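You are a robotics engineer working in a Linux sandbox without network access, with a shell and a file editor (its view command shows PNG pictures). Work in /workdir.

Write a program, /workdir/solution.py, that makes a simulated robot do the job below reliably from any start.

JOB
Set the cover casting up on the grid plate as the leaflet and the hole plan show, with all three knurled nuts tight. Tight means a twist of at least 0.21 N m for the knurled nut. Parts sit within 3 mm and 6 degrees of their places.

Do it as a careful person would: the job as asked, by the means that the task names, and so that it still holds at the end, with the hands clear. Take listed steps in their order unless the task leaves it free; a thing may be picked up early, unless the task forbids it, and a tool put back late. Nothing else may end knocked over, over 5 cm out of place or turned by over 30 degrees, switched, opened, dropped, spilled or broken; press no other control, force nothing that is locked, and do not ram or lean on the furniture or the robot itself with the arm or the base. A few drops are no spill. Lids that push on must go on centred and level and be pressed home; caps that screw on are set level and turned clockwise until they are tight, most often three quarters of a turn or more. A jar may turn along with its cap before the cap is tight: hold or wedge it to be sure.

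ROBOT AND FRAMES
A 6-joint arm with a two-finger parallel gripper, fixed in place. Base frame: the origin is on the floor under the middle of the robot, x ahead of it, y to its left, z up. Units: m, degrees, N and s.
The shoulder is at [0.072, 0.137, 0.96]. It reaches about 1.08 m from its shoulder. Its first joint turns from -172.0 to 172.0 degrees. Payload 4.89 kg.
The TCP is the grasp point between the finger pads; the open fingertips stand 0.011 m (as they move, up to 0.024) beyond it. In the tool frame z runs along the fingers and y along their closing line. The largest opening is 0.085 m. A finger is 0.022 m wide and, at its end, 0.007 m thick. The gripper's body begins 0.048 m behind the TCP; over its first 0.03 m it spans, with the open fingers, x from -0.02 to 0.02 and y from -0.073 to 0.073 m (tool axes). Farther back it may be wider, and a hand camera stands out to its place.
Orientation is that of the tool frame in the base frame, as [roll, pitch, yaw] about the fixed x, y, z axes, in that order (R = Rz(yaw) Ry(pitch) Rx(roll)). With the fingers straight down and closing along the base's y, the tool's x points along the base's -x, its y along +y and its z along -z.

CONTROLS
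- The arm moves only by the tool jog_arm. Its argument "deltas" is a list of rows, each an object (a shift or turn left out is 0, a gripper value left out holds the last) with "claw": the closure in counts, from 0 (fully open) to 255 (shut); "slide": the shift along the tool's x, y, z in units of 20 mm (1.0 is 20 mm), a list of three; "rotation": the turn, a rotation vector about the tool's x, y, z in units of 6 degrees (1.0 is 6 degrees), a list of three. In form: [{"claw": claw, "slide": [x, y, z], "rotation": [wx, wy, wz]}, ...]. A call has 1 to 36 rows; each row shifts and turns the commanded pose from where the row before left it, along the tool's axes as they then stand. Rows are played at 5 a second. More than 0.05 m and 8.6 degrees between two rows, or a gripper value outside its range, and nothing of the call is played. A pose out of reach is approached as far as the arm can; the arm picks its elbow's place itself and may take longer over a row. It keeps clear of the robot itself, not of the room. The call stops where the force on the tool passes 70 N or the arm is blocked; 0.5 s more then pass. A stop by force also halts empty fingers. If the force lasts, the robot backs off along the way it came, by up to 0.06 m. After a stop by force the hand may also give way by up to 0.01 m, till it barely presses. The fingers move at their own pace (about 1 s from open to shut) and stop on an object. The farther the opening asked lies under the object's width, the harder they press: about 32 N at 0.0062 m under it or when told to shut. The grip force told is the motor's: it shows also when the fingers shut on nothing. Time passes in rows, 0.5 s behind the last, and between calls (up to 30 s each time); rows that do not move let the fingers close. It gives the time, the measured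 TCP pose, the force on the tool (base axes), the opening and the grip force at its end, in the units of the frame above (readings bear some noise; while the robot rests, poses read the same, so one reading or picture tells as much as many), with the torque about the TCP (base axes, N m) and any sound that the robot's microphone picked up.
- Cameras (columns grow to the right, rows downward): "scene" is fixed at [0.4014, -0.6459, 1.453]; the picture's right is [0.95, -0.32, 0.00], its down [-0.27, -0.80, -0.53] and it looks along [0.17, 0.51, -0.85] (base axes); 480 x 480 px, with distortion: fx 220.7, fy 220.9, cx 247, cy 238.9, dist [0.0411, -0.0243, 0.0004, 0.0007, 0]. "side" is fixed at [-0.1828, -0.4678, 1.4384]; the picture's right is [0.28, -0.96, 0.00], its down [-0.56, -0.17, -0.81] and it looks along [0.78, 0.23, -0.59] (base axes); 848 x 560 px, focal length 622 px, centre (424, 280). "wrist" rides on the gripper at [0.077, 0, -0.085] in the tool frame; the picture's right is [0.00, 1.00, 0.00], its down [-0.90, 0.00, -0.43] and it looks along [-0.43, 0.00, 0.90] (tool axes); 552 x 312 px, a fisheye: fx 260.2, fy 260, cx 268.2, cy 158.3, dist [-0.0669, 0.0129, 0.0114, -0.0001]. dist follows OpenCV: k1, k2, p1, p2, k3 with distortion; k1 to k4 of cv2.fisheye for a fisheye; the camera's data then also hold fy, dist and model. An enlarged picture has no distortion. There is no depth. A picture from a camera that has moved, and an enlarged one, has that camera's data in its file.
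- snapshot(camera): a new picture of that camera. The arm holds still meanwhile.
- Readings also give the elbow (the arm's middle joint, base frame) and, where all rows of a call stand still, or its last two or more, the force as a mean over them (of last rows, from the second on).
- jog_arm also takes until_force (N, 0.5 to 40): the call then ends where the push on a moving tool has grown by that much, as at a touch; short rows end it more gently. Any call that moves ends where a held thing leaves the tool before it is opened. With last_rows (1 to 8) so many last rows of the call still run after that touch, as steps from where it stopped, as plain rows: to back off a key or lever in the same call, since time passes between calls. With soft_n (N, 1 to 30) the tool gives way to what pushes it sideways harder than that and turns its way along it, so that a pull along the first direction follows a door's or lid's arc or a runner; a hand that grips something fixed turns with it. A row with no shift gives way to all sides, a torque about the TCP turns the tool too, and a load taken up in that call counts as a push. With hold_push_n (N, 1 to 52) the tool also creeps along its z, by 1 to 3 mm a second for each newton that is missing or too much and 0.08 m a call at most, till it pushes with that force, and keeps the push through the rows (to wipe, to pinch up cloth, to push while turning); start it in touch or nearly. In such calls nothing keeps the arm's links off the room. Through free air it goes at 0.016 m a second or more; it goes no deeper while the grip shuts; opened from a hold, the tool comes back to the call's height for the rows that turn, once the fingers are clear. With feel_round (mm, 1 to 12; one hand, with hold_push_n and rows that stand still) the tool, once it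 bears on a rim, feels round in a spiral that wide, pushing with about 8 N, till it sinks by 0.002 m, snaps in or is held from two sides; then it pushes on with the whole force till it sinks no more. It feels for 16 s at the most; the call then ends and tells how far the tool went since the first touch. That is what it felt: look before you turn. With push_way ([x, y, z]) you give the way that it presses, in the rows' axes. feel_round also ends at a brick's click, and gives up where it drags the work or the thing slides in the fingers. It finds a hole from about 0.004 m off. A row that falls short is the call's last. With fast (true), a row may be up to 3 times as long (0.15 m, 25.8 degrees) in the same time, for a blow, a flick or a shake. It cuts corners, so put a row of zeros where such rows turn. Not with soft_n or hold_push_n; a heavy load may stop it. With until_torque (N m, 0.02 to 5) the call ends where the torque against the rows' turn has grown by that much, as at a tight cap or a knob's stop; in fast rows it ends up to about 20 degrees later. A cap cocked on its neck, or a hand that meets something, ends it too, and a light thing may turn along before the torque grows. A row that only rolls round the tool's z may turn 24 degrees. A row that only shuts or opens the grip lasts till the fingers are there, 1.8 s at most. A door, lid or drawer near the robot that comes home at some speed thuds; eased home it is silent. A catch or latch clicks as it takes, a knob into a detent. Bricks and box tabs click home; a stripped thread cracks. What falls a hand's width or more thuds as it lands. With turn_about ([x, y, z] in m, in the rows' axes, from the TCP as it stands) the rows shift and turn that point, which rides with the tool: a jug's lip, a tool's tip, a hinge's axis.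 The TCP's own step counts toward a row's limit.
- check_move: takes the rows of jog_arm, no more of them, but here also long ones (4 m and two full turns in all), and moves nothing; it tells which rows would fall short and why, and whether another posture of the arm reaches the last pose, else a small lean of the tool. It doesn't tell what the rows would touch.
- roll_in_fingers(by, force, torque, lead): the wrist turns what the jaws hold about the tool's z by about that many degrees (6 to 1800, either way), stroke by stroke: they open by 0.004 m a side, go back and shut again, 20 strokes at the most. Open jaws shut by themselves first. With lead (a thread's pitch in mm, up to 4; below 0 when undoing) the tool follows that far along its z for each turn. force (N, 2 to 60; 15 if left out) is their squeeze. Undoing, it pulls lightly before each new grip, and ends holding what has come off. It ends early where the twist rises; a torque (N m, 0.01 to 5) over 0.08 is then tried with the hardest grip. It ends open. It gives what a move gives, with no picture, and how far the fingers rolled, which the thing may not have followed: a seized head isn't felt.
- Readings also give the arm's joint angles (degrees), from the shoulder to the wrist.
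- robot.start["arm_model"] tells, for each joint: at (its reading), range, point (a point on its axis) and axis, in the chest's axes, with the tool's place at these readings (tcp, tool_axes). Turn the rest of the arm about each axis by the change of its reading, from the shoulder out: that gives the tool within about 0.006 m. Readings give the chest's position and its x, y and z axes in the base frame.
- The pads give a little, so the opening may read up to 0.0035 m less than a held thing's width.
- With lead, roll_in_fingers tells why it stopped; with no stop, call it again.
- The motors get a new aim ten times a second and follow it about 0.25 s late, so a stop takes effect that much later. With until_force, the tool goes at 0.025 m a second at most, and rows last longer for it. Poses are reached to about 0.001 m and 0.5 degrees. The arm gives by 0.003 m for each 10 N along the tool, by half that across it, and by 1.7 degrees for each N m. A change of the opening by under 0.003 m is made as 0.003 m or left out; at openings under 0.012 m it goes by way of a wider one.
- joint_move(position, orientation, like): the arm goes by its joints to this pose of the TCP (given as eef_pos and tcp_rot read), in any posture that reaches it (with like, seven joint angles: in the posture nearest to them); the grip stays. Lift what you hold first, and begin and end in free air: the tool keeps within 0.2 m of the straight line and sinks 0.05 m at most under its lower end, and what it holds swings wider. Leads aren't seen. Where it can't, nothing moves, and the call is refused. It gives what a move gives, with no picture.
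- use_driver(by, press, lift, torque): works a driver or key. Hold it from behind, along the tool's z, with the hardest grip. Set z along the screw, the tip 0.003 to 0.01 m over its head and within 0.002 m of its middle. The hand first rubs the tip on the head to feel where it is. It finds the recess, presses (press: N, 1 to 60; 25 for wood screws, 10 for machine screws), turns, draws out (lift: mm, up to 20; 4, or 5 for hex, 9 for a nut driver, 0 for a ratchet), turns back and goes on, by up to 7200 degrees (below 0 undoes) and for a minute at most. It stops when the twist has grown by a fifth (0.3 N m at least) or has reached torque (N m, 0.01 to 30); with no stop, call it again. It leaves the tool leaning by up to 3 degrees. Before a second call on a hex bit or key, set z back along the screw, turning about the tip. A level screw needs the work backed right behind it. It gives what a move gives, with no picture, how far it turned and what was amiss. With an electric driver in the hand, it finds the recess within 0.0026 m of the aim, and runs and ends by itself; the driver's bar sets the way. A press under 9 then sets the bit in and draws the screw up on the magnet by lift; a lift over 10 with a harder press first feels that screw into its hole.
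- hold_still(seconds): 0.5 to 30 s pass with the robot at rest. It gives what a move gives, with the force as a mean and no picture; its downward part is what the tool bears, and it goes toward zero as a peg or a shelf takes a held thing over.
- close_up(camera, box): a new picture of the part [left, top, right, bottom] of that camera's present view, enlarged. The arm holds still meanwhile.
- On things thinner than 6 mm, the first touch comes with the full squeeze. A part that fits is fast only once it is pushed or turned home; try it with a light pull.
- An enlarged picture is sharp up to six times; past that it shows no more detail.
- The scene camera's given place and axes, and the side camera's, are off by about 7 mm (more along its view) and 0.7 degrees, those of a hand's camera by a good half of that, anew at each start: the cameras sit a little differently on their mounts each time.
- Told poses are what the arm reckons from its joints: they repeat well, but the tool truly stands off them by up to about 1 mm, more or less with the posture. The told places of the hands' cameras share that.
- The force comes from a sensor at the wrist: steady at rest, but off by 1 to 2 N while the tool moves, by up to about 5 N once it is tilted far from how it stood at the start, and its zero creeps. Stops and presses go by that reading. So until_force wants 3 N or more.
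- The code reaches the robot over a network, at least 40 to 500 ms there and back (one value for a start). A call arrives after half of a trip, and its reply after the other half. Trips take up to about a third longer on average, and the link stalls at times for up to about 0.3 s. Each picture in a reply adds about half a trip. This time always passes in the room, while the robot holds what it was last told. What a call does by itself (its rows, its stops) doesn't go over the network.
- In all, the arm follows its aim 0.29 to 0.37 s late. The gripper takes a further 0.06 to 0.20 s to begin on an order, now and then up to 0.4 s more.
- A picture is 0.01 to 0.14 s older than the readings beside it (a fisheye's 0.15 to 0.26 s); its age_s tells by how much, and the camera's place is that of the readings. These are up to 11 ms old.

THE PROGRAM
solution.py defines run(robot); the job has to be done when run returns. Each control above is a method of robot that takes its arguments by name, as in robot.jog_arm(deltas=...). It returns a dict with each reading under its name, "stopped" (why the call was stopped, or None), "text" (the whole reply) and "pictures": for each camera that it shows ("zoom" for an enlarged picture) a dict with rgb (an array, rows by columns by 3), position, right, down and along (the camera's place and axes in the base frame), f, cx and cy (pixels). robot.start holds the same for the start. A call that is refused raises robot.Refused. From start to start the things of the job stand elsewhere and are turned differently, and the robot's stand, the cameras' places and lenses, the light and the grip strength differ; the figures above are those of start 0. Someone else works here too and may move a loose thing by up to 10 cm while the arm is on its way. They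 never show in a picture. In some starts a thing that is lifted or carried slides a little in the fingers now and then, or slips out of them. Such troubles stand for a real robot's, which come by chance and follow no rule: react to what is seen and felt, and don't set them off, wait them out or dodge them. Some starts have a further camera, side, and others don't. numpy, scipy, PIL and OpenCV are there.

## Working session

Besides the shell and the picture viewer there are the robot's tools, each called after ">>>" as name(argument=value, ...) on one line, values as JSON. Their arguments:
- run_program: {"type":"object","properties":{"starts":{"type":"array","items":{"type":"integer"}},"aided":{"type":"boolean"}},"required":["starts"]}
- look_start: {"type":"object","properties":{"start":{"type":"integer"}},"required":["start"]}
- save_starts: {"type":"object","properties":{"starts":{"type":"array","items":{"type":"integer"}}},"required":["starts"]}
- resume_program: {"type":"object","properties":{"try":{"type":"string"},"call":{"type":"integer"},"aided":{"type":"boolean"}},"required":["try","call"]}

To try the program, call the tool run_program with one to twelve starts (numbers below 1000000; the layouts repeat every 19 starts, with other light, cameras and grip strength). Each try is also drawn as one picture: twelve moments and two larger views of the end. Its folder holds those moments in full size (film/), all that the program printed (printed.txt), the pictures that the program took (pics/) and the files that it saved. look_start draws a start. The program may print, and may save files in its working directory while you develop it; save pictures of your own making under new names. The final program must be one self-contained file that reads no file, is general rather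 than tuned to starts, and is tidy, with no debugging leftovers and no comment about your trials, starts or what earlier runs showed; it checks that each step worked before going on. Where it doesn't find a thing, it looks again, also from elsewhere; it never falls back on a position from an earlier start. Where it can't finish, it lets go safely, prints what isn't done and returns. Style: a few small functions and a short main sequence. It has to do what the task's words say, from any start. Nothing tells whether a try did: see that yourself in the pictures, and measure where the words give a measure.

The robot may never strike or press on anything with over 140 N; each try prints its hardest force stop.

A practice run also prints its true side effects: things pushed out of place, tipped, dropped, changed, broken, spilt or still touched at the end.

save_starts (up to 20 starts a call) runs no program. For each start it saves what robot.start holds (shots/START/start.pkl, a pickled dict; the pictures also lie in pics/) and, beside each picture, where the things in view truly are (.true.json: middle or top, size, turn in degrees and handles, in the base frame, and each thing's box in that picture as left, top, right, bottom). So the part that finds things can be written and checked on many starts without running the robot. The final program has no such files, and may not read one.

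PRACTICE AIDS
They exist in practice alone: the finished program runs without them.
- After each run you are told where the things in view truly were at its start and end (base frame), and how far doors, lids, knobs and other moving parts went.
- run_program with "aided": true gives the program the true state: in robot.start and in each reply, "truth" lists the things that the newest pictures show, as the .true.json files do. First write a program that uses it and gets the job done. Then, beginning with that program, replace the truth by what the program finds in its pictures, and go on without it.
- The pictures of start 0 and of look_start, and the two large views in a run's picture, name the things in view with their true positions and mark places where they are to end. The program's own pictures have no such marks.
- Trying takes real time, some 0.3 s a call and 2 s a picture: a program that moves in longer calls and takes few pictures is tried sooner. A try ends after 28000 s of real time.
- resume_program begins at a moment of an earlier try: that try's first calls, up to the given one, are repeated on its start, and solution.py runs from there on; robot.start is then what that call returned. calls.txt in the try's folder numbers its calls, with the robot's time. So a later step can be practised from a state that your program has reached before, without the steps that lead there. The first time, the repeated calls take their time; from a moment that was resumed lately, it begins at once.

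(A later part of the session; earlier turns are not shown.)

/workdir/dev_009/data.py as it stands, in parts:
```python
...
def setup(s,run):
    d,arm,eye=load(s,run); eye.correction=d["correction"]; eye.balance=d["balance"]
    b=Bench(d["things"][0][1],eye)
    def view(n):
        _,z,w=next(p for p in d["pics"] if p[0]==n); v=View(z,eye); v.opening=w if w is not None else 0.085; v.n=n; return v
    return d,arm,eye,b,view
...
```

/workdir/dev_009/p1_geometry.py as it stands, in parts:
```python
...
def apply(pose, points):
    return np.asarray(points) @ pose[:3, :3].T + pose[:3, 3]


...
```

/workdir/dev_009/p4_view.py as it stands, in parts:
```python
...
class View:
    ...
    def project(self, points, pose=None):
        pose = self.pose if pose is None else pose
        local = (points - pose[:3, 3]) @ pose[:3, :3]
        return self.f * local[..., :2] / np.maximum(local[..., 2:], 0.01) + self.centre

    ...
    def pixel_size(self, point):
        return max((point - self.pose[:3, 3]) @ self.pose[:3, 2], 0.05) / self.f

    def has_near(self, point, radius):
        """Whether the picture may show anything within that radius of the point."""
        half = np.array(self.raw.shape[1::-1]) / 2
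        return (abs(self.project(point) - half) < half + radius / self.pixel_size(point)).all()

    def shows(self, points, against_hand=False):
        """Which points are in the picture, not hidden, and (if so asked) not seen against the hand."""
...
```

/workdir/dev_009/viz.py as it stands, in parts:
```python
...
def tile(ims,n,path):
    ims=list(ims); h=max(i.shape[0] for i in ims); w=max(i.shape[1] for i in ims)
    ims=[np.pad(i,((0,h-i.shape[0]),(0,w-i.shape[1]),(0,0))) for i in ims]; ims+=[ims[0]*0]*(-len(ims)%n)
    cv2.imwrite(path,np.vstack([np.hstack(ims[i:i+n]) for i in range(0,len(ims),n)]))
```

```bash
cd /workdir/dev; cat p9_job.py tail.py x_drop.py data.py
```

```text
# ---------------------------------------------------------------- the job

# The set-up sheet's steps: the part, its hole, and its height (mm) and turn on the plate.
STEPS = ([("button", name, -12, 0) for name in ("C1", "E1", "D3")]
         + [("dowel", name, -12, 0) for name in ("C3", "E2")]
         + [("heel", name, -12, 0) for name in ("A1", "G1", "D5")]
         + [("casting", "D2", 20, 0)]
         + [("clamp", name, 30, yaw) for name, yaw in zip(STUDS, (0, 180, -90))]
         + [("washer", name, 42, 0) for name in STUDS]
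         + [("nut", name, 49, 0) for name in STUDS]
         + [("ball", "G5", -12, 0)])
# How far above its seat a part first meets its hole, pin or stud.
ENTRY = {"casting": 15 * MM, "clamp": 28 * MM, "washer": 16 * MM, "nut": 9 * MM, **dict.fromkeys(PEGS, 12 * MM)}
NUT_TORQUE = 0.35   # N m, well over the 0.21 asked for
NUT_LEAD = 1.25     # mm
NUT_RUN = 2160      # degrees from the stud's end to the washer
ATTEMPTS = 7


class Job:
    """Looking, fetching and setting down."""

    def __init__(self, robot):
        self.arm = Arm(robot)
        self.eye = Eye(self.arm)
        self.bench = None
        self.held = self.in_hand = None   # the thing in the fingers, and its pose in the tool's frame
        self.off_centre = []              # how far along the closing line the camera saw held things

    # ---- looking

    def get_bearings(self):
        """Finds the plate, the camera's true seat and everything on the bench."""
        plate, close = find_plate(self.arm, self.eye), []
        for yaw, lean in ((80, 0), (0, 20), (-80, 0)):
            attitude = fingers_down(heading(plate[:3, 1]) + yaw) @ turn(y=lean)
            self.arm.move(self.arm.within_reach(self.eye.aimed(plate[:3, 3], 0.26, attitude)))
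            close.append(self.eye.shoot(plate[:3, 3], 0.13))
        set_white(self.eye, close[1], plate)
        self.bench = Bench(solve_mount(self.eye, plate, close), self.eye)
        wide = self.overview()
        self.bench = Bench(solve_mount(self.eye, self.bench.plate, close + wide[1:-1]), self.eye)
        self.bench.take_stock(wide)

    def overview(self, attempt=0):
        """Pictures of the whole bench from a row of places high above it; each attempt has its own row."""
        plate, views = self.bench.plate, []
        way = np.sign(apply(inverse(plate), self.arm.pose[:3, 3])[0]) or 1
        for x in way * np.linspace(0.42, -0.42, 5 + attempt % 2):
            pose = plate @ shift(x, (-0.013, -0.013, 0.047, -0.06)[attempt % 4], 0.29) @ fingers_down(90)
            self.travel(self.arm.within_reach(pose), 0.085)
            views.append(self.eye.shoot(apply(plate, [x, -0.03, 0]), 0.27))
        return views

    def look_at(self, thing):
        return self.eye.shoot(thing.middle, thing.shape.radius + 0.035)

    def is_home(self, thing):
        """Looks whether a part sits at its place; from other sides too, if the first look leaves doubt."""
        for yaw in (None, -50, 50):
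            if yaw is not None:
                attitude = fingers_down(heading(self.bench.plate[:3, 1]) + yaw)
                self.travel(self.arm.within_reach(self.eye.aimed(thing.middle, 0.24, attitude)))
            pose, quality = refit(thing.kind, thing.pose, [self.look_at(thing)])
            if quality > 0.45 and alike(pose, thing.pose, 2.2 * MM, 4):
                return True
        return False

    # ---- moving

    def travel(self, goal, opening=None):
        """Goes up, across clear of the studs and the cards, and down to the goal."""
        plate, room = self.bench.plate, Room(self.arm, self.bench, without=self.held)
        load = apply(self.in_hand, self.held.shape.corners) if self.held else [[0, 0, 0.025]]
        for lift, draw in ((0.075, 0.0), (0.075, 0.07), (0.13, 0.12), (0.22, 0.15)):
            ends = [raised(pose, max(plate[2, 3] + lift - apply(pose, load)[:, 2].min(), 0)) for pose in (self.arm.pose, goal)]
            drawn = [shift(*-np.clip(apply(inverse(plate), pose[:3, 3])[1] + 0.05, 0, draw) * plate[:3, 1]) @ pose for pose in ends]
            way = [ends[0], *(drawn if draw else []), ends[1]]
            if all(room.clearance(pose, max(opening or 0, self.arm.opening)) > 0.5 * MM
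                   and room.tree.query(apply(pose, load))[0].min() > 5 * MM for pose in self.arm.path(way, 0.02)[1:]):
                self.arm.move(*way, opening=opening)
                if not alike(self.arm.pose, goal, 5 * MM, 2):
                    self.arm.move(goal)
                return
        raise Trouble("no clear way was found")

    def pick(self, plan):
        """Looks at the part from just above it; takes it if it lies as was thought, and tells whether it did."""
        thing, grip = plan.thing, plan.grip
        approach = inverse(thing.pose) @ plan.take @ shift(y=-np.median(self.off_centre or [0]))
        try:
            self.travel(raised(plan.take, 0.07), grip.width + PLAY)
            if not self.bench.recognise(thing, self.look_at(thing)):
                return False
            self.close_on(thing.pose @ approach, grip.width)
        except Trouble:
            self.bench.failures.append(plan.take)
            raise
        self.held, self.in_hand = thing, inverse(grip.pose)
        return True

    def close_on(self, take, width):
        """Feels down to a part, grips it and lifts it a little; sets it back if it begins to slip."""
        self.arm.move(raised(take, 0.045))
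        if not self.arm.feel_to(take, 5, stride=4 * MM):
            self.arm.set_opening(0)
        if not self.arm.grips(width):
            raise Trouble("the fingers did not get round it")
        if self.arm.jog(self.arm.rows([raised(self.arm.pose, 0.03)], 0.01) + PAUSE) or not self.arm.grips(width):
            if self.arm.gripping:
                self.arm.feel_to(take, 4, stride=4 * MM)
            raise Trouble("it slipped from the fingers")

    def see_load(self, pushed):
        """Finds how the part now sits in the fingers, where a push may have pitched it; gives the picture."""
        hand = self.arm.pose
        view = self.eye.shoot(apply(hand @ self.in_hand, [0, 0, 0]), self.held.shape.radius + 0.04)
        pose, quality = fit_held(self.held.kind, hand @ self.in_hand, view, (-14, -7, 7, 14) if pushed else ())
        if quality < 0.4 or not self.arm.gripping:
            raise Trouble(f"the {self.held.kind} is not in the fingers as it was")
        self.held.pose, self.in_hand = pose, inverse(hand) @ pose
        return view

    def line_up(self, plan, again):
        """Holds the part over its place and sees how both truly stand; gives the tool's pose with the part home."""
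        kind, gripped = self.held.kind, inverse(plan.grip.pose)
        self.travel(raised(plan.put, ENTRY[kind] + (0.022 if kind in PEGS else 0.014)))
        plate, _ = self.bench.plate_seen(self.see_load(again))
        self.off_centre.append(apply(self.in_hand, self.held.shape.middle)[1] - apply(gripped, self.held.shape.middle)[1])
        return plate @ inverse(self.bench.plate) @ plan.put @ gripped @ inverse(self.in_hand)

    def seat(self, home, entry):
        """Lowers the part home, feeling round for the hole if it lands on a rim; tells whether it got there."""
        self.arm.move(raised(home, entry + 4 * MM))
        self.arm.feel_to(raised(home, -2.5 * MM), 8)
        if self.arm.pose[2, 3] - home[2, 3] > 0.4 * entry and self.arm.gripping:
            self.arm.jog([{"slide": [0, 0, 0]}] * 5, hold_push_n=10, feel_round=4, push_way=(-self.arm.pose[2, :3]).tolist())
        return self.arm.pose[2, 3] - home[2, 3] < 0.4 * entry

    def screw_down(self, home, entry):
        """Sets a nut on its stud and turns it until it is tight; takes it off again if it binds early."""
        if np.linalg.norm(self.in_hand[:2, 3]) > 3.5 * MM or angle(self.in_hand[:3, 2], -UP) > 4:
            raise Trouble("the nut has slid in the fingers")
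        self.arm.move(raised(home, entry + 4 * MM))
        self.arm.feel_to(home, 4, stride=1 * MM)
        rolled, stopped = self.arm.roll(2 * NUT_RUN, force=20, torque=NUT_TORQUE, lead=NUT_LEAD)
        if "torque asked" in stopped and rolled > 0.75 * NUT_RUN:
            return True
        self.arm.roll(-rolled - 720, force=30, lead=-NUT_LEAD)
        return False

    def let_go(self, width):
        self.arm.set_opening(max(width + PLAY, self.arm.opening))
        self.held = None
        self.arm.move(raised(self.arm.pose, 0.05), stride=0.015)

    def put_down(self, tool):
        """Lowers the held part until the bench bears it."""
        self.travel(raised(tool, 0.02))
        self.arm.feel_to(raised(tool, -4 * MM), 4)
        self.held.pose = tool @ self.in_hand
        self.let_go(self.arm.opening + 2 * MM)

    def put_home(self, plan):
        """Sets the held part in its place, lets go and checks that it sits there."""
        thing = self.held
        for attempt in range(3):
            if (self.screw_down if thing.kind == "nut" else self.seat)(self.line_up(plan, attempt > 0), ENTRY[thing.kind]):
                break
            if not self.arm.gripping:
                raise Trouble(f"the {thing.kind} left the fingers")
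        else:
            self.bench.failures.append(plan.put)
            raise Trouble(f"the {thing.kind} does not go home")
        self.let_go(plan.grip.width)
        thing.pose = plan.put @ inverse(plan.grip.pose)
        if not self.is_home(thing):
            raise Trouble(f"the {thing.kind} does not sit in its place")
        thing.loose = False
        self.bench.note_screens()

    def free_hand(self):
        """Lays down whatever the hand holds, on an open spot if it has been carried."""
        if self.held and self.arm.gripping:
            self.arm.move(raised(self.arm.pose, 0.035), stride=0.01)
            room, grip = Room(self.arm, self.bench, without=self.held), Grip(inverse(self.in_hand), self.arm.opening, 0)
            tools = (room.best_spin(self.held.kind, spot, grip)[1] for spot in self.bench.open_spots(self.held, self.held.tilt))
            tool = next((tool for tool in tools if tool is not None), None)
            if tool is not None:
                self.put_down(tool)
        if self.arm.gripping:
            self.let_go(self.arm.opening)
        self.held = None

    def fetch(self, kind, goal):
        """Picks up the handiest part of a kind, first moving it or its neighbours if no grip would serve."""
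        for _ in range(8):
            if not self.bench.loose(kind):
                raise Trouble(f"no {kind} was found")
            plans = (plan_move(self.arm, self.bench, thing, goal, upright_grips(kind)) for thing in self.bench.loose(kind))
            direct = min(filter(None, plans), key=lambda plan: plan.cost, default=None)
            plan = direct or next(filter(None, ways_round(self.arm, self.bench, kind, goal)), None)
            if plan is None:
                break
            if self.pick(plan):
                if direct:
                    return plan
                self.put_down(plan.put)
        raise Trouble(f"there is no room to grip the {kind}")

    def install(self, kind, name, height, yaw):
        """Does one step of the sheet, starting over with a new look round whenever something goes wrong."""
        goal = self.bench.plate @ shift(*np.multiply([*grid_place(name).values(), height], MM)) @ turn(z=yaw)
        for attempt in range(ATTEMPTS):
            try:
                if attempt:
                    self.free_hand()
                    self.bench.take_stock(self.overview(attempt))
                return self.put_home(self.fetch(kind, goal))
            except Trouble as trouble:
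                print(f"{kind} for {name}: {trouble}")
        raise Trouble(f"the {kind} could not be set at {name}")


def run(robot):
    job, to_do = Job(robot), list(STEPS)
    try:
        job.get_bearings()
        while to_do:
            job.install(*to_do[0])
            to_do.pop(0)
        print("The casting is set up and its three nuts are tight.")
    except (Trouble, robot.Refused) as trouble:
        print(f"Stopped: {trouble}. Not done:", ", ".join(f"{kind} at {name}" for kind, name, *_ in to_do))
    with suppress(Trouble, robot.Refused):
        job.free_hand()
        job.arm.move(job.arm.within_reach(raised(job.arm.pose, 0.12)))


# ======== development wrapper
import pickle, sys, time, traceback
exec(open("/workdir/dev/viz.py").read())
LOG = open("log.txt", "w", buffering=1)
def say(*a): print(*a, file=LOG)
class Rec:
    def __init__(s, robot): s.robot=robot; s.start=robot.start; s.Refused=robot.Refused; s.n=0; s.last=robot.start; s.pics=[]
    def __getattr__(s, name):
        def call(**k):
            r=getattr(s.robot,name)(**k); s.n+=1
            if name=="close_up":
                z=r["pictures"]["zoom"]; z["n"]=s.n; s.pics.append((s.n,z,s.last.get("gripper_width"))); return r
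            if name=="check_move": return r
            s.last=r
            if name=="roll_in_fingers" and "fingers rolled" not in r:
                say("NO KEY",list(r)); r["fingers rolled"]=float(r["text"].split("fingers rolled:")[1].split()[0])
            o={a:b for a,b in k.items() if a!="deltas"}
            say(f"  #{s.n} t={r['t']:.0f} {name} rows={len(k.get('deltas',[]))} {o if o else ''} pos={r['eef_pos']} F={r['wrist_force']} T={r['torque']} w={r['gripper_width']} g={r['grip_force']} stop={r['stopped']}")
            if name!="jog_arm" or "feel_round" in k or "sound" in r["text"].lower(): say("     ",[l for l in r["text"].split("\n") if l.split(":")[0] not in ("t","eef_pos","tcp_rot","wrist_force","mean force","torque","gripper_width","grip_force","joint angles","elbow","chest position","chest axes")])
            return r
        return call
_fit=fit; _View=View.__init__
def _init(self,picture,eye): _View(self,picture,eye); self.n=picture.get("n",0); self.drawn=[]
View.__init__=_init
def fit(shape,pose,views,slack,search=4*MM,axes=np.eye(4)):
    p,q=_fit(shape,pose,views,slack,search,axes)
    if QUIET: return p,q
    if len(views)==1 and JOB and JOB[0].bench is not None and len(JOB[0].bench.things)>1:
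        v=views[0]; kind=next((k for k,x in SHAPES.items() if x is shape),"plate"); A=axes[:3,:3]
        d=(apply(p,shape.middle)-apply(pose,shape.middle))@A*1000; r=rotation_vector(p@inverse(pose))@A
        say(f"  fit #{v.n} {kind} q={q:.2f} d={d.round(1)} r={r.round(1)}")
        FITS.append((v.n,kind,pose,slack,search,axes,p,q,STAGE[0],[(t.kind,t.pose,t.loose) for t in JOB[0].bench.things]))
        v.drawn.append((shape,p)); cv2.imwrite(f"fit{v.n:03d}.jpg",draw(v,v.drawn))
    return p,q
FITS=[]; QUIET=[]; STAGE=[""]
_held=fit_held
def fit_held(kind,pose,v,pitches):
    QUIET.append(1); p,q=_held(kind,pose,v,pitches); QUIET.pop(); shape=SHAPES[kind]; A=v.hand[:3,:3]
    d=(apply(p,shape.middle)-apply(pose,shape.middle))@A*1000; r=rotation_vector(p@inverse(pose))@A
    say(f"  fit #{v.n} {kind} q={q:.2f} d={d.round(1)} r={r.round(1)}")
    FITS.append((v.n,kind,pose,None,None,v.hand,p,q,STAGE[0],[(t.kind,t.pose,t.loose) for t in JOB[0].bench.things]))
    v.drawn.append((shape,p))
    return p,q
_cand=Bench.candidates
def _candidate(self,kind,seed,views,images):
    QUIET.append(1); r=_cand(self,kind,seed,views,images); QUIET.pop()
    if len(views)==1: say("  rivals",[(t.tilt,round(float(q),2)) for t,q in r])
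    return r
Bench.candidates=_candidate
JOB=[]; _job=Job.__init__
def _jinit(self,robot): _job(self,robot); JOB.append(self)
Job.__init__=_jinit
def _trace(cls,name,show):
    f=getattr(cls,name)
    def g(self,*a,**k):
        say(name,show(self,*a,**k)); STAGE[0]=name
        try: return f(self,*a,**k)
        except Trouble as e: say("  TROUBLE in",name,":",e); raise
    setattr(cls,name,g)
def _rel(p): return np.round(apply(inverse(JOB[0].bench.plate),p)*1000)
_trace(Job,"pick",lambda s,p,*a,**k:f"{p.thing.kind} at {_rel(p.thing.middle)} cost {p.cost:.1f} lean {angle(p.take[:3,2],-UP):.0f}/{angle(p.put[:3,2],-UP):.0f}")
_trace(Job,"line_up",lambda s,p,*a,**k:f"to {_rel((p.put@inverse(p.grip.pose))[:3,3])}")
_trace(Job,"seat",lambda s,h,*a,**k:f"home {h[:3,3].round(4)}")
_trace(Job,"screw_down",lambda s,h,*a,**k:f"home {h[:3,3].round(4)}")
_trace(Job,"put_down",lambda s,h,*a,**k:f"at {_rel(h[:3,3])}")
_trace(Job,"is_home",lambda s,*a,**k:"")
_trace(Job,"free_hand",lambda s,*a,**k:"")
_trace(Job,"install",lambda s,*a,**k:f"======== {a}")
_print=print
def print(*a,**k):
    _print(*a,**k)
    if "file" not in k: _print("PRINT",*a,file=LOG)
_match=match
def match(shape,pose,views,images,cell,span):
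    sc,p=_match(shape,pose,views,images,cell,span)
    if len(views)==1 and not QUIET: say(f"  match {sc:.2f} d={((p-pose)[:2,3]*1000).round()}")
    return sc,p
_stock=Bench.take_stock
def _take(self,views,*a,**k):
    _stock(self,views,*a,**k)
    say("stock:"," ".join(f"{t.kind}{_rel(t.middle)[:2]}{ {0:'',90:'L',180:'HEAD'}[t.tilt]}" for t in self.things if t.loose or t.kind in FURNITURE))
    tile([draw(v,[(t.kind,t.pose) for t in self.things]) for v in views],3,f"stock{views[0].n:03d}.jpg")
Bench.take_stock=_take
_run=run
def AFTER(job): pass
def run(robot):
    rec=Rec(robot)
    try: _run(rec); AFTER(JOB[0])
    except Exception: say(traceback.format_exc()); print(traceback.format_exc()[-600:])
    j=JOB[0]
    pickle.dump(dict(pics=rec.pics,fits=FITS,start={k:v for k,v in robot.start.items() if k!="pictures"},wrist=robot.start["pictures"]["wrist"],
        correction=j.eye.correction,balance=j.eye.balance,things=[(t.kind,t.pose,t.loose) for t in j.bench.things] if j.bench else None),open("log.pkl","wb"))

RNG=[None]; DROPPED=set(); ODDS={"nut":0.7,"washer":0.7,"clamp":0.35,"casting":0.3}
_home=Job.put_home
def _drop(self,plan):
    if RNG[0] is None: RNG[0]=np.random.default_rng(int(abs(self.bench.plate[0,3])*1e6))
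    key=(plan.thing.kind,sum(not t.loose for t in self.bench.things))
    first=key not in DROPPED; DROPPED.add(key)
    if first and RNG[0].random()<ODDS.get(plan.thing.kind,0.15):
        load=apply(self.in_hand,self.held.shape.corners)
        ends=[raised(p,max(self.bench.plate[2,3]+0.075-apply(p,load)[:,2].min(),0)) for p in (self.arm.pose,plan.put)]
        rows=self.arm.rows(ends,0.045); k=int(RNG[0].integers(0,5)); rows=rows[:k+3]; rows[min(k,len(rows)-1)]["claw"]=claw_counts(self.arm.opening+0.008)
        self.arm.jog(rows+PAUSE+PAUSE)
        raise Trouble(f"TEST DROP at row {k}")
    return _home(self,plan)
Job.put_home=_drop
import pickle, json, types, glob
for f in sorted(glob.glob("/workdir/dev/p[0-9]_*.py")):
    exec(compile(open(f).read(),f,"exec"))
STARTS=[0,1,2,3,5,8,13,15,18]
def load(s,run="006"):
    d=pickle.load(open(f"/workdir/runs/{run}_start{s}/log.pkl","rb"))
    st=dict(d["start"]); st["pictures"]={"wrist":d["wrist"]}
    arm=Arm(types.SimpleNamespace(start=st)); eye=Eye(arm)
    return d,arm,eye
def truth(s): return json.load(open(f"/workdir/shots/{s%19}/pics/000_side.true.json"))["things"]
exec(open("/workdir/dev/viz.py").read())
def prepared(s):
    d,arm,eye=load(s)
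    cal=[View(z,eye) for z in d['log'] if z['tag']=='cal']
    wide=[View(z,eye) for z in d['log'] if z['tag']=='wide']
    p=plate_fitted(cal[0]); p=solve_mount(eye,p,cal); p=solve_mount(eye,p,cal+wide[1:4]); set_white(eye,cal[0],p)
    eye.cal=cal
    return arm,eye,p,wide
def setup(s,run):
    d,arm,eye=load(s,run); eye.correction=d["correction"]; eye.balance=d["balance"]
    b=Bench(d["things"][0][1],eye)
    def view(n):
        _,z,w=next(p for p in d["pics"] if p[0]==n); v=View(z,eye); v.opening=w if w is not None else 0.085; v.n=n; return v
    return d,arm,eye,b,view
def stock_views(d,s,run,k=0):
    first=sorted(int(f[-7:-4]) for f in glob.glob(f"/workdir/runs/{run}_start{s}/stock*.jpg"))[k]
    ns=[p[0] for p in d["pics"] if p[0]>=first]; out=[ns[0]]
    for n in ns[1:]:
        z=next(p[1] for p in d["pics"] if p[0]==n)
        if z["position"][2]<1.05: break
        out.append(n)
    return out
```

```bash
cd /workdir/dev; cp -r /workdir/dev /workdir/dev_013; cat t_where.py t_s2.py t_survey.py viz.py t_mc.py; ls ../runs/013_start0 | head -5; ls ../runs/013_start*/stock*
```

```text
import sys
exec(open("data.py").read())
ims=[]
for run,s,p,k in eval(sys.argv[1]):
    d,arm,eye,b,view=setup(s,run); p=np.array(p); print(s,np.round(apply(inverse(b.plate),p)*1000))
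    vs=[view(x[0]) for x in d["pics"][-k:]]; vs=[v for v in vs if v.has_near(p,-0.01)]
    vs.sort(key=lambda v:v.pixel_size(p)+(0 if v.shows(p[None]).all() else 1))
    for v in vs[:1]+vs[len(vs)//2:][:1]:
        u=v.project(p); r=0.06/v.pixel_size(p); M=np.array([[200/r,0,200-u[0]*200/r],[0,200/r,200-u[1]*200/r]])
        im=cv2.warpAffine(np.ascontiguousarray(v.raw[...,::-1]),M,(400,400),flags=cv2.INTER_CUBIC); im=(255*(im/255.)**0.75).astype(np.uint8); cv2.putText(im,f"{s} #{v.n}",(5,15),0,.5,(0,255,255),1); ims.append(im)
tile(ims,4,"/workdir/v/a.jpg")
import os,sys,time
os.environ["OMP_NUM_THREADS"]="1"; os.environ["OPENBLAS_NUM_THREADS"]="1"
exec(open("data.py").read())
def one(a):
    run,s,k=a; d,arm,eye,b,view=setup(s,run); views=[view(n) for n in stock_views(d,s,run,k)]; t0=time.time()
    first=views[0].n; F=[f for f in d["fits"] if f[0]<first]
    if F: b.things=[Thing(*t) for t in F[-1][9]]
    if F and F[-1][8]=="is_home":
        for t in b.things:
            if t.loose and alike(t.pose,F[-1][2],0.001,1): t.loose=False
    b.take_stock(views); new=" ".join(f"{t.kind}{np.round(apply(inverse(b.plate),t.middle)*1000)[:2]}{ {0:'',90:'L',180:'HEAD'}[t.tilt]}" for t in b.things if t.loose or t.kind in FURNITURE)
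    old=[l for l in open(f"/workdir/runs/{run}_start{s}/log.txt") if l.startswith("stock:")][k]
    import re
    P=lambda x:[(m[0],float(m[1]),float(m[2]),m[3]) for m in re.findall(r"(\w+)\[ *(-?[\d.]+) +(-?[\d.]+) *\](L|HEAD|)",x)]
    A,B=P(old),P(new); near=lambda a,b:a[0]==b[0] and a[3]==b[3] and np.hypot(a[1]-b[1],a[2]-b[2])<4
    return f"{a} {time.time()-t0:.0f}s n={len(b.things)} old only: {[x for x in A if not any(near(x,y) for y in B)]} new only: {[x for x in B if not any(near(x,y) for y in A)]}"
if __name__=="__main__":
    import multiprocessing as mp
    jobs=[(r,int(dd.split("start")[1]),k) for r in sys.argv[1].split(",") for dd in sorted(glob.glob(f"/workdir/runs/{r}_start*")) for k in range(int(sys.argv[2]),len(glob.glob(dd+"/stock*.jpg")))]
    with mp.Pool(2) as p:
        for r in p.imap(one,jobs): print(r,flush=True)
import sys,time,os
os.environ["OMP_NUM_THREADS"]="1"; os.environ["OPENBLAS_NUM_THREADS"]="1"
exec(open("/workdir/dev/data.py").read())
NAMES={"rest button":"button","bullet dowel":"dowel","heel post":"heel","probe ball post":"ball","cover casting":"casting","strap clamp":"clamp","thick washer":"washer"}
def one(a):
    run,s=a.split(":"); s=int(s); out=[]
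    d,arm,eye,b,view=setup(s,run); views=[view(n) for n in stock_views(d,s,run)]; t0=time.time()
    b.take_stock(views); plate=b.plate
    pickle.dump([(t.kind,t.pose,t.loose) for t in b.things],open(f"/tmp/bench{s}.pkl","wb"))
    out.append(f"start {s} {time.time()-t0:.0f}s n={len(b.things)}")
    tr=truth(s)
    for th in b.things[1:]:
        c=[(np.linalg.norm(np.array(t['centre'])-th.middle),t) for t in tr if NAMES.get(t['name'])==th.kind]
        e=min(c,key=lambda x:x[0]) if c else None
        bad=e is not None and (e[0]>0.0035 or abs(e[1]['tilt']-th.tilt)>20)
        if bad or (th.kind=="nut" and th.tilt): out.append(f"    {th.kind} {np.round(apply(inverse(plate),th.middle)*1000)} tilt {th.tilt} "+(f"{e[1]['tilt']} err {np.round((th.middle-e[1]['centre'])*1000,1)}" if e else ""))
    tile([draw(v,[(t.kind,t.pose) for t in b.things],1,False) for v in views],3,f"/workdir/v/s{s}.png")
    return "\n".join(out)
if __name__=="__main__":
    import multiprocessing as mp
    with mp.Pool(os.cpu_count()) as p:
        for r in p.imap(one,sys.argv[1:]): print(r)
def draw(view, items, scale=1, extras=False):
    im=cv2.resize(np.ascontiguousarray(view.raw[...,::-1]),None,fx=scale,fy=scale,interpolation=cv2.INTER_CUBIC)
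    for it in items:
        shape,pose=it[:2]; shape=SHAPES[shape] if isinstance(shape,str) else shape
        if extras:
            for pc in shape.blinds+shape.bulk:
                pts,_,_=rim(apply(pose,pc),view,3)
                for u in (view.project(pts)+.5)*scale: cv2.circle(im,(int(u[0]),int(u[1])),0,(255,0,255),-1)
        pts,n,h=outline(shape,pose,view,0.7*MM)
        for u in (view.project(pts)+.5)*scale: cv2.circle(im,(int(u[0]),int(u[1])),0 if scale<2 else 1,(0,255,0),-1)
        if len(it)>2:
            u=view.project(apply(pose,shape.middle))*scale
            if abs(u).max()<5000: cv2.putText(im,it[2],(int(u[0])+8,int(u[1])-8),0,.38,(0,255,255),1)
    return im
def tile(ims,n,path):
    ims=list(ims); h=max(i.shape[0] for i in ims); w=max(i.shape[1] for i in ims)
    ims=[np.pad(i,((0,h-i.shape[0]),(0,w-i.shape[1]),(0,0))) for i in ims]; ims+=[ims[0]*0]*(-len(ims)%n)
    cv2.imwrite(path,np.vstack([np.hstack(ims[i:i+n]) for i in range(0,len(ims),n)]))
import os,sys,time
os.environ["OMP_NUM_THREADS"]="1"; os.environ["OPENBLAS_NUM_THREADS"]="1"
exec(open("data.py").read())
RUNS={**{s:"008" for s in (0,1,2,4,5,8,15)},**{s:"009" for s in (3,6,7,9,10,11,12,13,14,16,17)}}
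CACHE={}
def world(s):
    if s not in CACHE:
        d,arm,eye,b,view=setup(s,RUNS[s]); b.find_top([view(n) for n in stock_views(d,s,RUNS[s])]); CACHE[s]=arm,b,pickle.load(open(f"/tmp/bench{s}.pkl","rb"))
    arm,b,th=CACHE[s]; b.things=[Thing(*t) for t in th]; b.failures.clear(); return arm,b
def goal_of(b,kind,name,height,yaw): return b.plate @ shift(*np.multiply([*grid_place(name).values(), height], MM)) @ turn(z=yaw)
def scene(seed):
    rng=np.random.default_rng(seed); s=list(RUNS)[seed%18]; arm,b=world(s); k=rng.integers(len(STEPS))
    for st in STEPS[:k]:
        c=b.loose(st[0]); t=c[rng.integers(len(c))]; t.pose=goal_of(b,*st); t.loose=False
    kind=STEPS[k][0]; goal=goal_of(b,*STEPS[k]); c=b.loose(kind); t=c[rng.integers(len(c))]
    mode=rng.choice(["moved","dropped"]); home=t.middle; others=[o for o in b.things if o is not t]
    tilts=[t.tilt] if mode=="moved" else {"button":[90,90,90,0,180],"nut":[0,90,180]}.get(kind,[90] if kind in PEGS else [0])
    for _ in range(300):
        p=home+(goal[:3,3]-home)*(rng.random()**2 if mode=="dropped" else 0); a=rng.random()*360
        p=p+turn(z=a)[:3,0]*(rng.uniform(0.03,0.1) if mode=="moved" else rng.random()**2*0.15*(1 if kind in PEGS+("nut",) else 0.2))
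        local=apply(inverse(b.plate),p); onplate=abs(local[0])<0.14 and abs(local[1])<0.1
        if onplate and mode=="moved": continue
        i=np.linalg.norm((b.grid-p)[...,:2],axis=2).argmin()
        if not b.top.ravel()[i]: continue
        floor=max(b.supports(p)); floor=floor if any(abs(floor-b.height-h)<0.002 for h in (0,0.018,0.022,0.052)) else b.height
        t.pose=b.resting(kind,turn(z=rng.random()*360)@turn(y=rng.choice(tilts)),p,floor)
        if all(o.depth_of(t.skin)<(0.3*MM if mode=="dropped" or o.kind=="rack" else -8*MM) and t.depth_of(o.skin[np.linalg.norm(o.skin-t.middle,axis=1)<0.2] if o.kind not in CARDS and np.linalg.norm(o.middle-t.middle)<0.2 else o.skin[:1])<0.3*MM for o in others): break
    else: return None
    for o in c:
        if o is not t: o.kind_=o.kind; b.things.remove(o)
    return s,arm,b,t,goal,mode,floor-b.height
def one(seed):
    sc=scene(seed)
    if sc is None: return None
    s,arm,b,t,goal,mode,fl=sc; t0=time.time(); where=np.round(apply(inverse(b.plate),t.middle)*1000); tilt=t.tilt; moves=[]; r=np.linalg.norm((t.middle-arm.shoulder)[:2])
    ok=False
    for _ in range(5):
        if plan_move(arm,b,t,goal,upright_grips(t.kind)): ok=True; break
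        plan=next(filter(None,ways_round(arm,b,t.kind,goal)),None)
        if plan is None: break
        plan.thing.pose=plan.put@inverse(plan.grip.pose); moves.append(plan.thing.kind)
    return seed,s,t.kind,str(mode),tilt,where,round(fl*1000),round(r,2),ok,moves,round(time.time()-t0,1)
if __name__=="__main__":
    import multiprocessing as mp,collections
    with mp.Pool(2) as p: R=[r for r in p.map(one,eval(sys.argv[1]),4) if r]
    S=collections.defaultdict(list)
    for r in R: S[r[2],r[3],r[4]].append(r)
    for k in sorted(S): print(k,len(S[k]),"fail",sum(not r[8] for r in S[k]),"shifted",sum(len(r[9])>0 for r in S[k]),"max t",max(r[10] for r in S[k]))
    for r in R:
        if not r[8]: print(r)
calls.txt
film
film.png
fit023.jpg
fit030.jpg
../runs/013_start0/stock012.jpg
../runs/013_start0/stock104.jpg
../runs/013_start0/stock210.jpg
../runs/013_start0/stock244.jpg
../runs/013_start0/stock278.jpg
../runs/013_start0/stock304.jpg
../runs/013_start0/stock316.jpg
../runs/013_start0/stock326.jpg
../runs/013_start0/stock338.jpg
../runs/013_start0/stock348.jpg
../runs/013_start0/stock360.jpg
../runs/013_start12/stock012.jpg
../runs/013_start12/stock059.jpg
../runs/013_start12/stock121.jpg
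../runs/013_start12/stock183.jpg
../runs/013_start12/stock247.jpg
../runs/013_start12/stock295.jpg
../runs/013_start12/stock329.jpg
../runs/013_start12/stock363.jpg
../runs/013_start12/stock397.jpg
../runs/013_start12/stock448.jpg
../runs/013_start12/stock502.jpg
../runs/013_start12/stock517.jpg
../runs/013_start12/stock530.jpg
../runs/013_start12/stock552.jpg
../runs/013_start12/stock570.jpg
../runs/013_start12/stock588.jpg
../runs/013_start16/stock012.jpg
../runs/013_start16/stock028.jpg
../runs/013_start16/stock183.jpg
../runs/013_start16/stock231.jpg
../runs/013_start16/stock246.jpg
../runs/013_start16/stock259.jpg
../runs/013_start16/stock274.jpg
../runs/013_start16/stock287.jpg
../runs/013_start16/stock302.jpg
../runs/013_start2/stock012.jpg
../runs/013_start2/stock030.jpg
../runs/013_start2/stock197.jpg
../runs/013_start2/stock231.jpg
../runs/013_start2/stock261.jpg
../runs/013_start2/stock276.jpg
../runs/013_start2/stock289.jpg
../runs/013_start2/stock304.jpg
../runs/013_start2/stock317.jpg
../runs/013_start2/stock332.jpg
../runs/013_start5/stock012.jpg
../runs/013_start5/stock073.jpg
../runs/013_start5/stock100.jpg
../runs/013_start5/stock112.jpg
../runs/013_start5/stock122.jpg
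../runs/013_start5/stock134.jpg
../runs/013_start5/stock144.jpg
../runs/013_start5/stock156.jpg
../runs/013_start9/stock012.jpg
../runs/013_start9/stock075.jpg
../runs/013_start9/stock154.jpg
../runs/013_start9/stock230.jpg
../runs/013_start9/stock279.jpg
../runs/013_start9/stock313.jpg
../runs/013_start9/stock361.jpg
```

```bash
cd /workdir/dev; cat rep.py; python3 rep.py 013 | cut -c1-220 | head -120; nproc
```

```text
import sys,glob,re
for d in sorted(glob.glob(f"/workdir/runs/{sys.argv[1]}_start*"),key=lambda p:int(p.split("start")[1])):
    L=open(d+"/log.txt").read().split("\n"); t=[re.search(r" t=(\d+)",l) for l in L]; t=[int(m.group(1)) for m in t if m]
    last=None; ev=[]
    for l in L:
        m=re.match(r"  #(\d+)",l)
        if m: last=m.group(1)
        if l.startswith("PRINT"): ev.append(f"#{last} {l[6:150]}")
        if l.startswith("put_down"): ev.append(f"#{last} {l}")
        if "feel_round" in l and m: ev.append(f"#{last} FEEL")
        if "Error" in l: ev.append(l)
        m2=re.match(r"  fit #(\d+) (\w+) q=([\d.]+) d=\[(.*?)\] r=\[(.*?)\]",l)
        if m2:
            dd=[float(x) for x in m2.group(4).split()]; rr=[float(x) for x in m2.group(5).split()]
            if (float(m2.group(3))<0.55 and m2.group(2)!="plate") or max(map(abs,dd))>3 or max(map(abs,rr))>5: ev.append(f"fit#{m2.group(1)} {m2.group(2)} q{m2.group(3)} {dd} {rr}")
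    print(d.split("/")[-1],f"t={t[-1]}"); [print("    ",e) for e in ev]
013_start0 t=716
     fit#37 button q0.52 [0.2, -0.1, -0.0] [-0.0, 0.0, 0.0]
     #102 heel for A1: TEST DROP at row 1
     #208 clamp for D4: TEST DROP at row 3
     #242 washer for B1: TEST DROP at row 2
     #276 washer for F1: TEST DROP at row 0
     #301 washer for D4: no washer was found
     #313 washer for D4: no washer was found
     #323 washer for D4: no washer was found
     #335 washer for D4: no washer was found
     #345 washer for D4: no washer was found
     #357 washer for D4: no washer was found
     #367 washer for D4: no washer was found
     #367 Stopped: the washer could not be set at D4. Not done: washer at D4, nut at B1, nut at F1, nut at D4, ball at G5
013_start2 t=878
     #28 button for C1: TEST DROP at row 3
     #76 put_down at [  6. 167.   5.]
     fit#84 button q0.26 [-4.8, -0.7, 0.2] [-0.3, 0.4, -12.5]
     #195 clamp for B1: TEST DROP at row 2
     #229 clamp for F1: TEST DROP at row 2
     #253 FEEL
     fit#259 clamp q0.36 [-3.8, 1.6, 0.0] [0.0, -0.0, 0.4]
     #258 clamp for D4: the clamp is not where it was
     fit#274 clamp q0.37 [-3.1, 0.7, 0.0] [0.0, -0.0, 0.6]
     #273 clamp for D4: the clamp is not where it was
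     fit#287 clamp q0.42 [-0.1, -1.3, -0.0] [0.0, -0.0, -0.3]
     #286 clamp for D4: the clamp is not where it was
     fit#302 clamp q0.34 [-0.2, -1.7, 0.1] [0.0, -0.0, 0.4]
     #301 clamp for D4: the clamp is not where it was
     fit#315 clamp q0.31 [-3.0, 0.7, 0.1] [-0.0, 0.0, -0.4]
     #314 clamp for D4: the clamp is not where it was
     fit#330 clamp q0.39 [-0.1, -1.3, -0.1] [0.0, -0.0, -0.2]
     #329 clamp for D4: the clamp is not where it was
     fit#343 clamp q0.39 [-2.0, 0.5, 0.1] [0.0, -0.0, 0.2]
     #342 clamp for D4: the clamp is not where it was
     #342 Stopped: the clamp could not be set at D4. Not done: clamp at D4, washer at B1, washer at F1, washer at D4, nut at B1, nut at F1, nut at D4, bal
013_start5 t=381
     #71 dowel for C3: TEST DROP at row 3
     #97 dowel for E2: no dowel was found
     #109 dowel for E2: no dowel was found
     #119 dowel for E2: no dowel was found
     #131 dowel for E2: no dowel was found
     #141 dowel for E2: no dowel was found
     #153 dowel for E2: no dowel was found
     #163 dowel for E2: no dowel was found
     #163 Stopped: the dowel could not be set at E2. Not done: dowel at E2, heel at A1, heel at G1, heel at D5, casting at D2, clamp at B1, clamp at F1, c
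013_start9 t=1482
     #73 dowel for C3: TEST DROP at row 3
     #152 heel for D5: TEST DROP at row 4
     #171 put_down at [-270.  140.    5.]
     #228 clamp for F1: TEST DROP at row 4
     #252 FEEL
     #277 washer for B1: TEST DROP at row 3
     #311 washer for F1: TEST DROP at row 1
     #359 nut for B1: TEST DROP at row 0
     fit#391 nut q0.43 [-0.1, 0.2, -0.6] [0.0, 0.0, -0.0]
     #415 put_down at [210. -32.   6.]
     #427 put_down at [218. -37.   4.]
     #463 The casting is set up and its three nuts are tight.
013_start12 t=1692
     #57 button for D3: TEST DROP at row 0
     fit#72 button q0.89 [-0.5, -0.4, 0.1] [7.1, -3.4, 0.5]
     #76 put_down at [-90. 167.   6.]
     fit#84 button q0.94 [3.1, 4.0, 0.0] [0.9, -1.2, 0.6]
     #119 dowel for E2: TEST DROP at row 4
     fit#134 dowel q1.00 [-1.2, 0.1, 0.2] [1.5, -7.4, 0.5]
     #138 put_down at [350. 115.   7.]
     #181 heel for G1: TEST DROP at row 0
     #245 clamp for B1: TEST DROP at row 0
     fit#280 clamp q0.75 [3.7, 0.1, 0.4] [-0.2, 0.5, 0.1]
     #293 clamp for D4: TEST DROP at row 0
     #327 washer for B1: TEST DROP at row 3
     #361 washer for F1: TEST DROP at row 4
     #395 washer for D4: TEST DROP at row 1
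     #446 nut for F1: TEST DROP at row 0
     #500 ball for G5: TEST DROP at row 2
     fit#515 ball q0.42 [-1.0, 1.1, -0.1] [-0.1, 0.1, -0.0]
     #514 ball for G5: the ball is not where it was
     fit#528 ball q0.38 [2.4, -1.3, 0.6] [0.1, -0.1, 0.0]
     #527 ball for G5: the ball is not where it was
     fit#543 ball q0.56 [-5.8, 3.6, -0.3] [0.1, -0.0, 0.0]
     fit#546 ball q0.53 [1.0, -0.4, 0.0] [-0.0, 0.0, -0.0]
     #549 ball for G5: the fingers did not get round it
     fit#563 ball q0.61 [2.8, -2.3, 0.2] [-1.1, 2.6, 5.1]
     #568 ball for G5: stopped in row 3: the held thing left the tool; the commanded pose is now the measured one
     #586 ball for G5: the fingers did not get round it
     fit#599 ball q0.54 [1.2, -0.5, 0.1] [-0.0, -0.1, 0.0]
     #602 ball for G5: the fingers did not get round it
     #602 Stopped: the ball could not be set at G5. Not done: ball at G5
013_start16 t=760
     #26 button for C1: the fingers did not get round it
     #125 FEEL
     #181 clamp for B1: TEST DROP at row 1
     #229 clamp for D4: TEST DROP at row 4
     fit#244 clamp q0.36 [-2.8, -0.5, -0.0] [0.0, -0.0, 0.6]
     #243 clamp for D4: the clamp is not where it was
     fit#257 clamp q0.42 [0.3, -3.8, -0.3] [0.0, -0.0, -0.6]
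     #256 clamp for D4: the clamp is not where it was
     fit#272 clamp q0.35 [5.5, -8.4, -0.0] [0.0, -0.0, 0.5]
     #271 clamp for D4: the clamp is not where it was
     fit#285 clamp q0.21 [-5.3, 1.5, -0.0] [0.0, -0.0, 0.1]
     #284 clamp for D4: the clamp is not where it was
     fit#300 clamp q0.34 [0.3, -3.5, -0.0] [0.0, -0.0, 0.6]
     #299 clamp for D4: the clamp is not where it was
     #309 clamp for D4: there is no room to grip the clamp
     #309 Stopped: the clamp could not be set at D4. Not done: clamp at D4, washer at B1, washer at F1, washer at D4, nut at B1, nut at F1, nut at D4, bal
2
```

```bash
cd /workdir/dev; cat > /tmp/w.py <<'E'
exec(open("data.py").read())
ims=[]
for run,s,p,k in [("013",0,(412,-50,-10),12),("013",2,(216,-81,-10),12),("013",16,(92,-176,-10),12),("013",12,(-61,-115,-10),12)]:
    d,arm,eye,b,view=setup(s,run); p=apply(b.plate,np.array(p)/1000)
    vs=[view(x[0]) for x in d["pics"][-k:]]; vs=[v for v in vs if v.has_near(p,-0.01)]
    vs.sort(key=lambda v:v.pixel_size(p)+(0 if v.shows(p[None]).all() else 1))
    for v in (vs[:1]+vs[len(vs)//2:][:1]+vs[-1:]):
        u=v.project(p); r=0.06/v.pixel_size(p); M=np.array([[200/r,0,200-u[0]*200/r],[0,200/r,200-u[1]*200/r]])
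        im=cv2.warpAffine(np.ascontiguousarray(v.raw[...,::-1]),M,(400,400),flags=cv2.INTER_CUBIC); im=(255*(im/255.)**0.75).astype(np.uint8); cv2.putText(im,f"{s} #{v.n}",(5,15),0,.5,(0,255,255),1); ims.append(im)
tile(ims,3,"/workdir/v/a.jpg")
E
python3 /tmp/w.py
```

```text
(no output)
```

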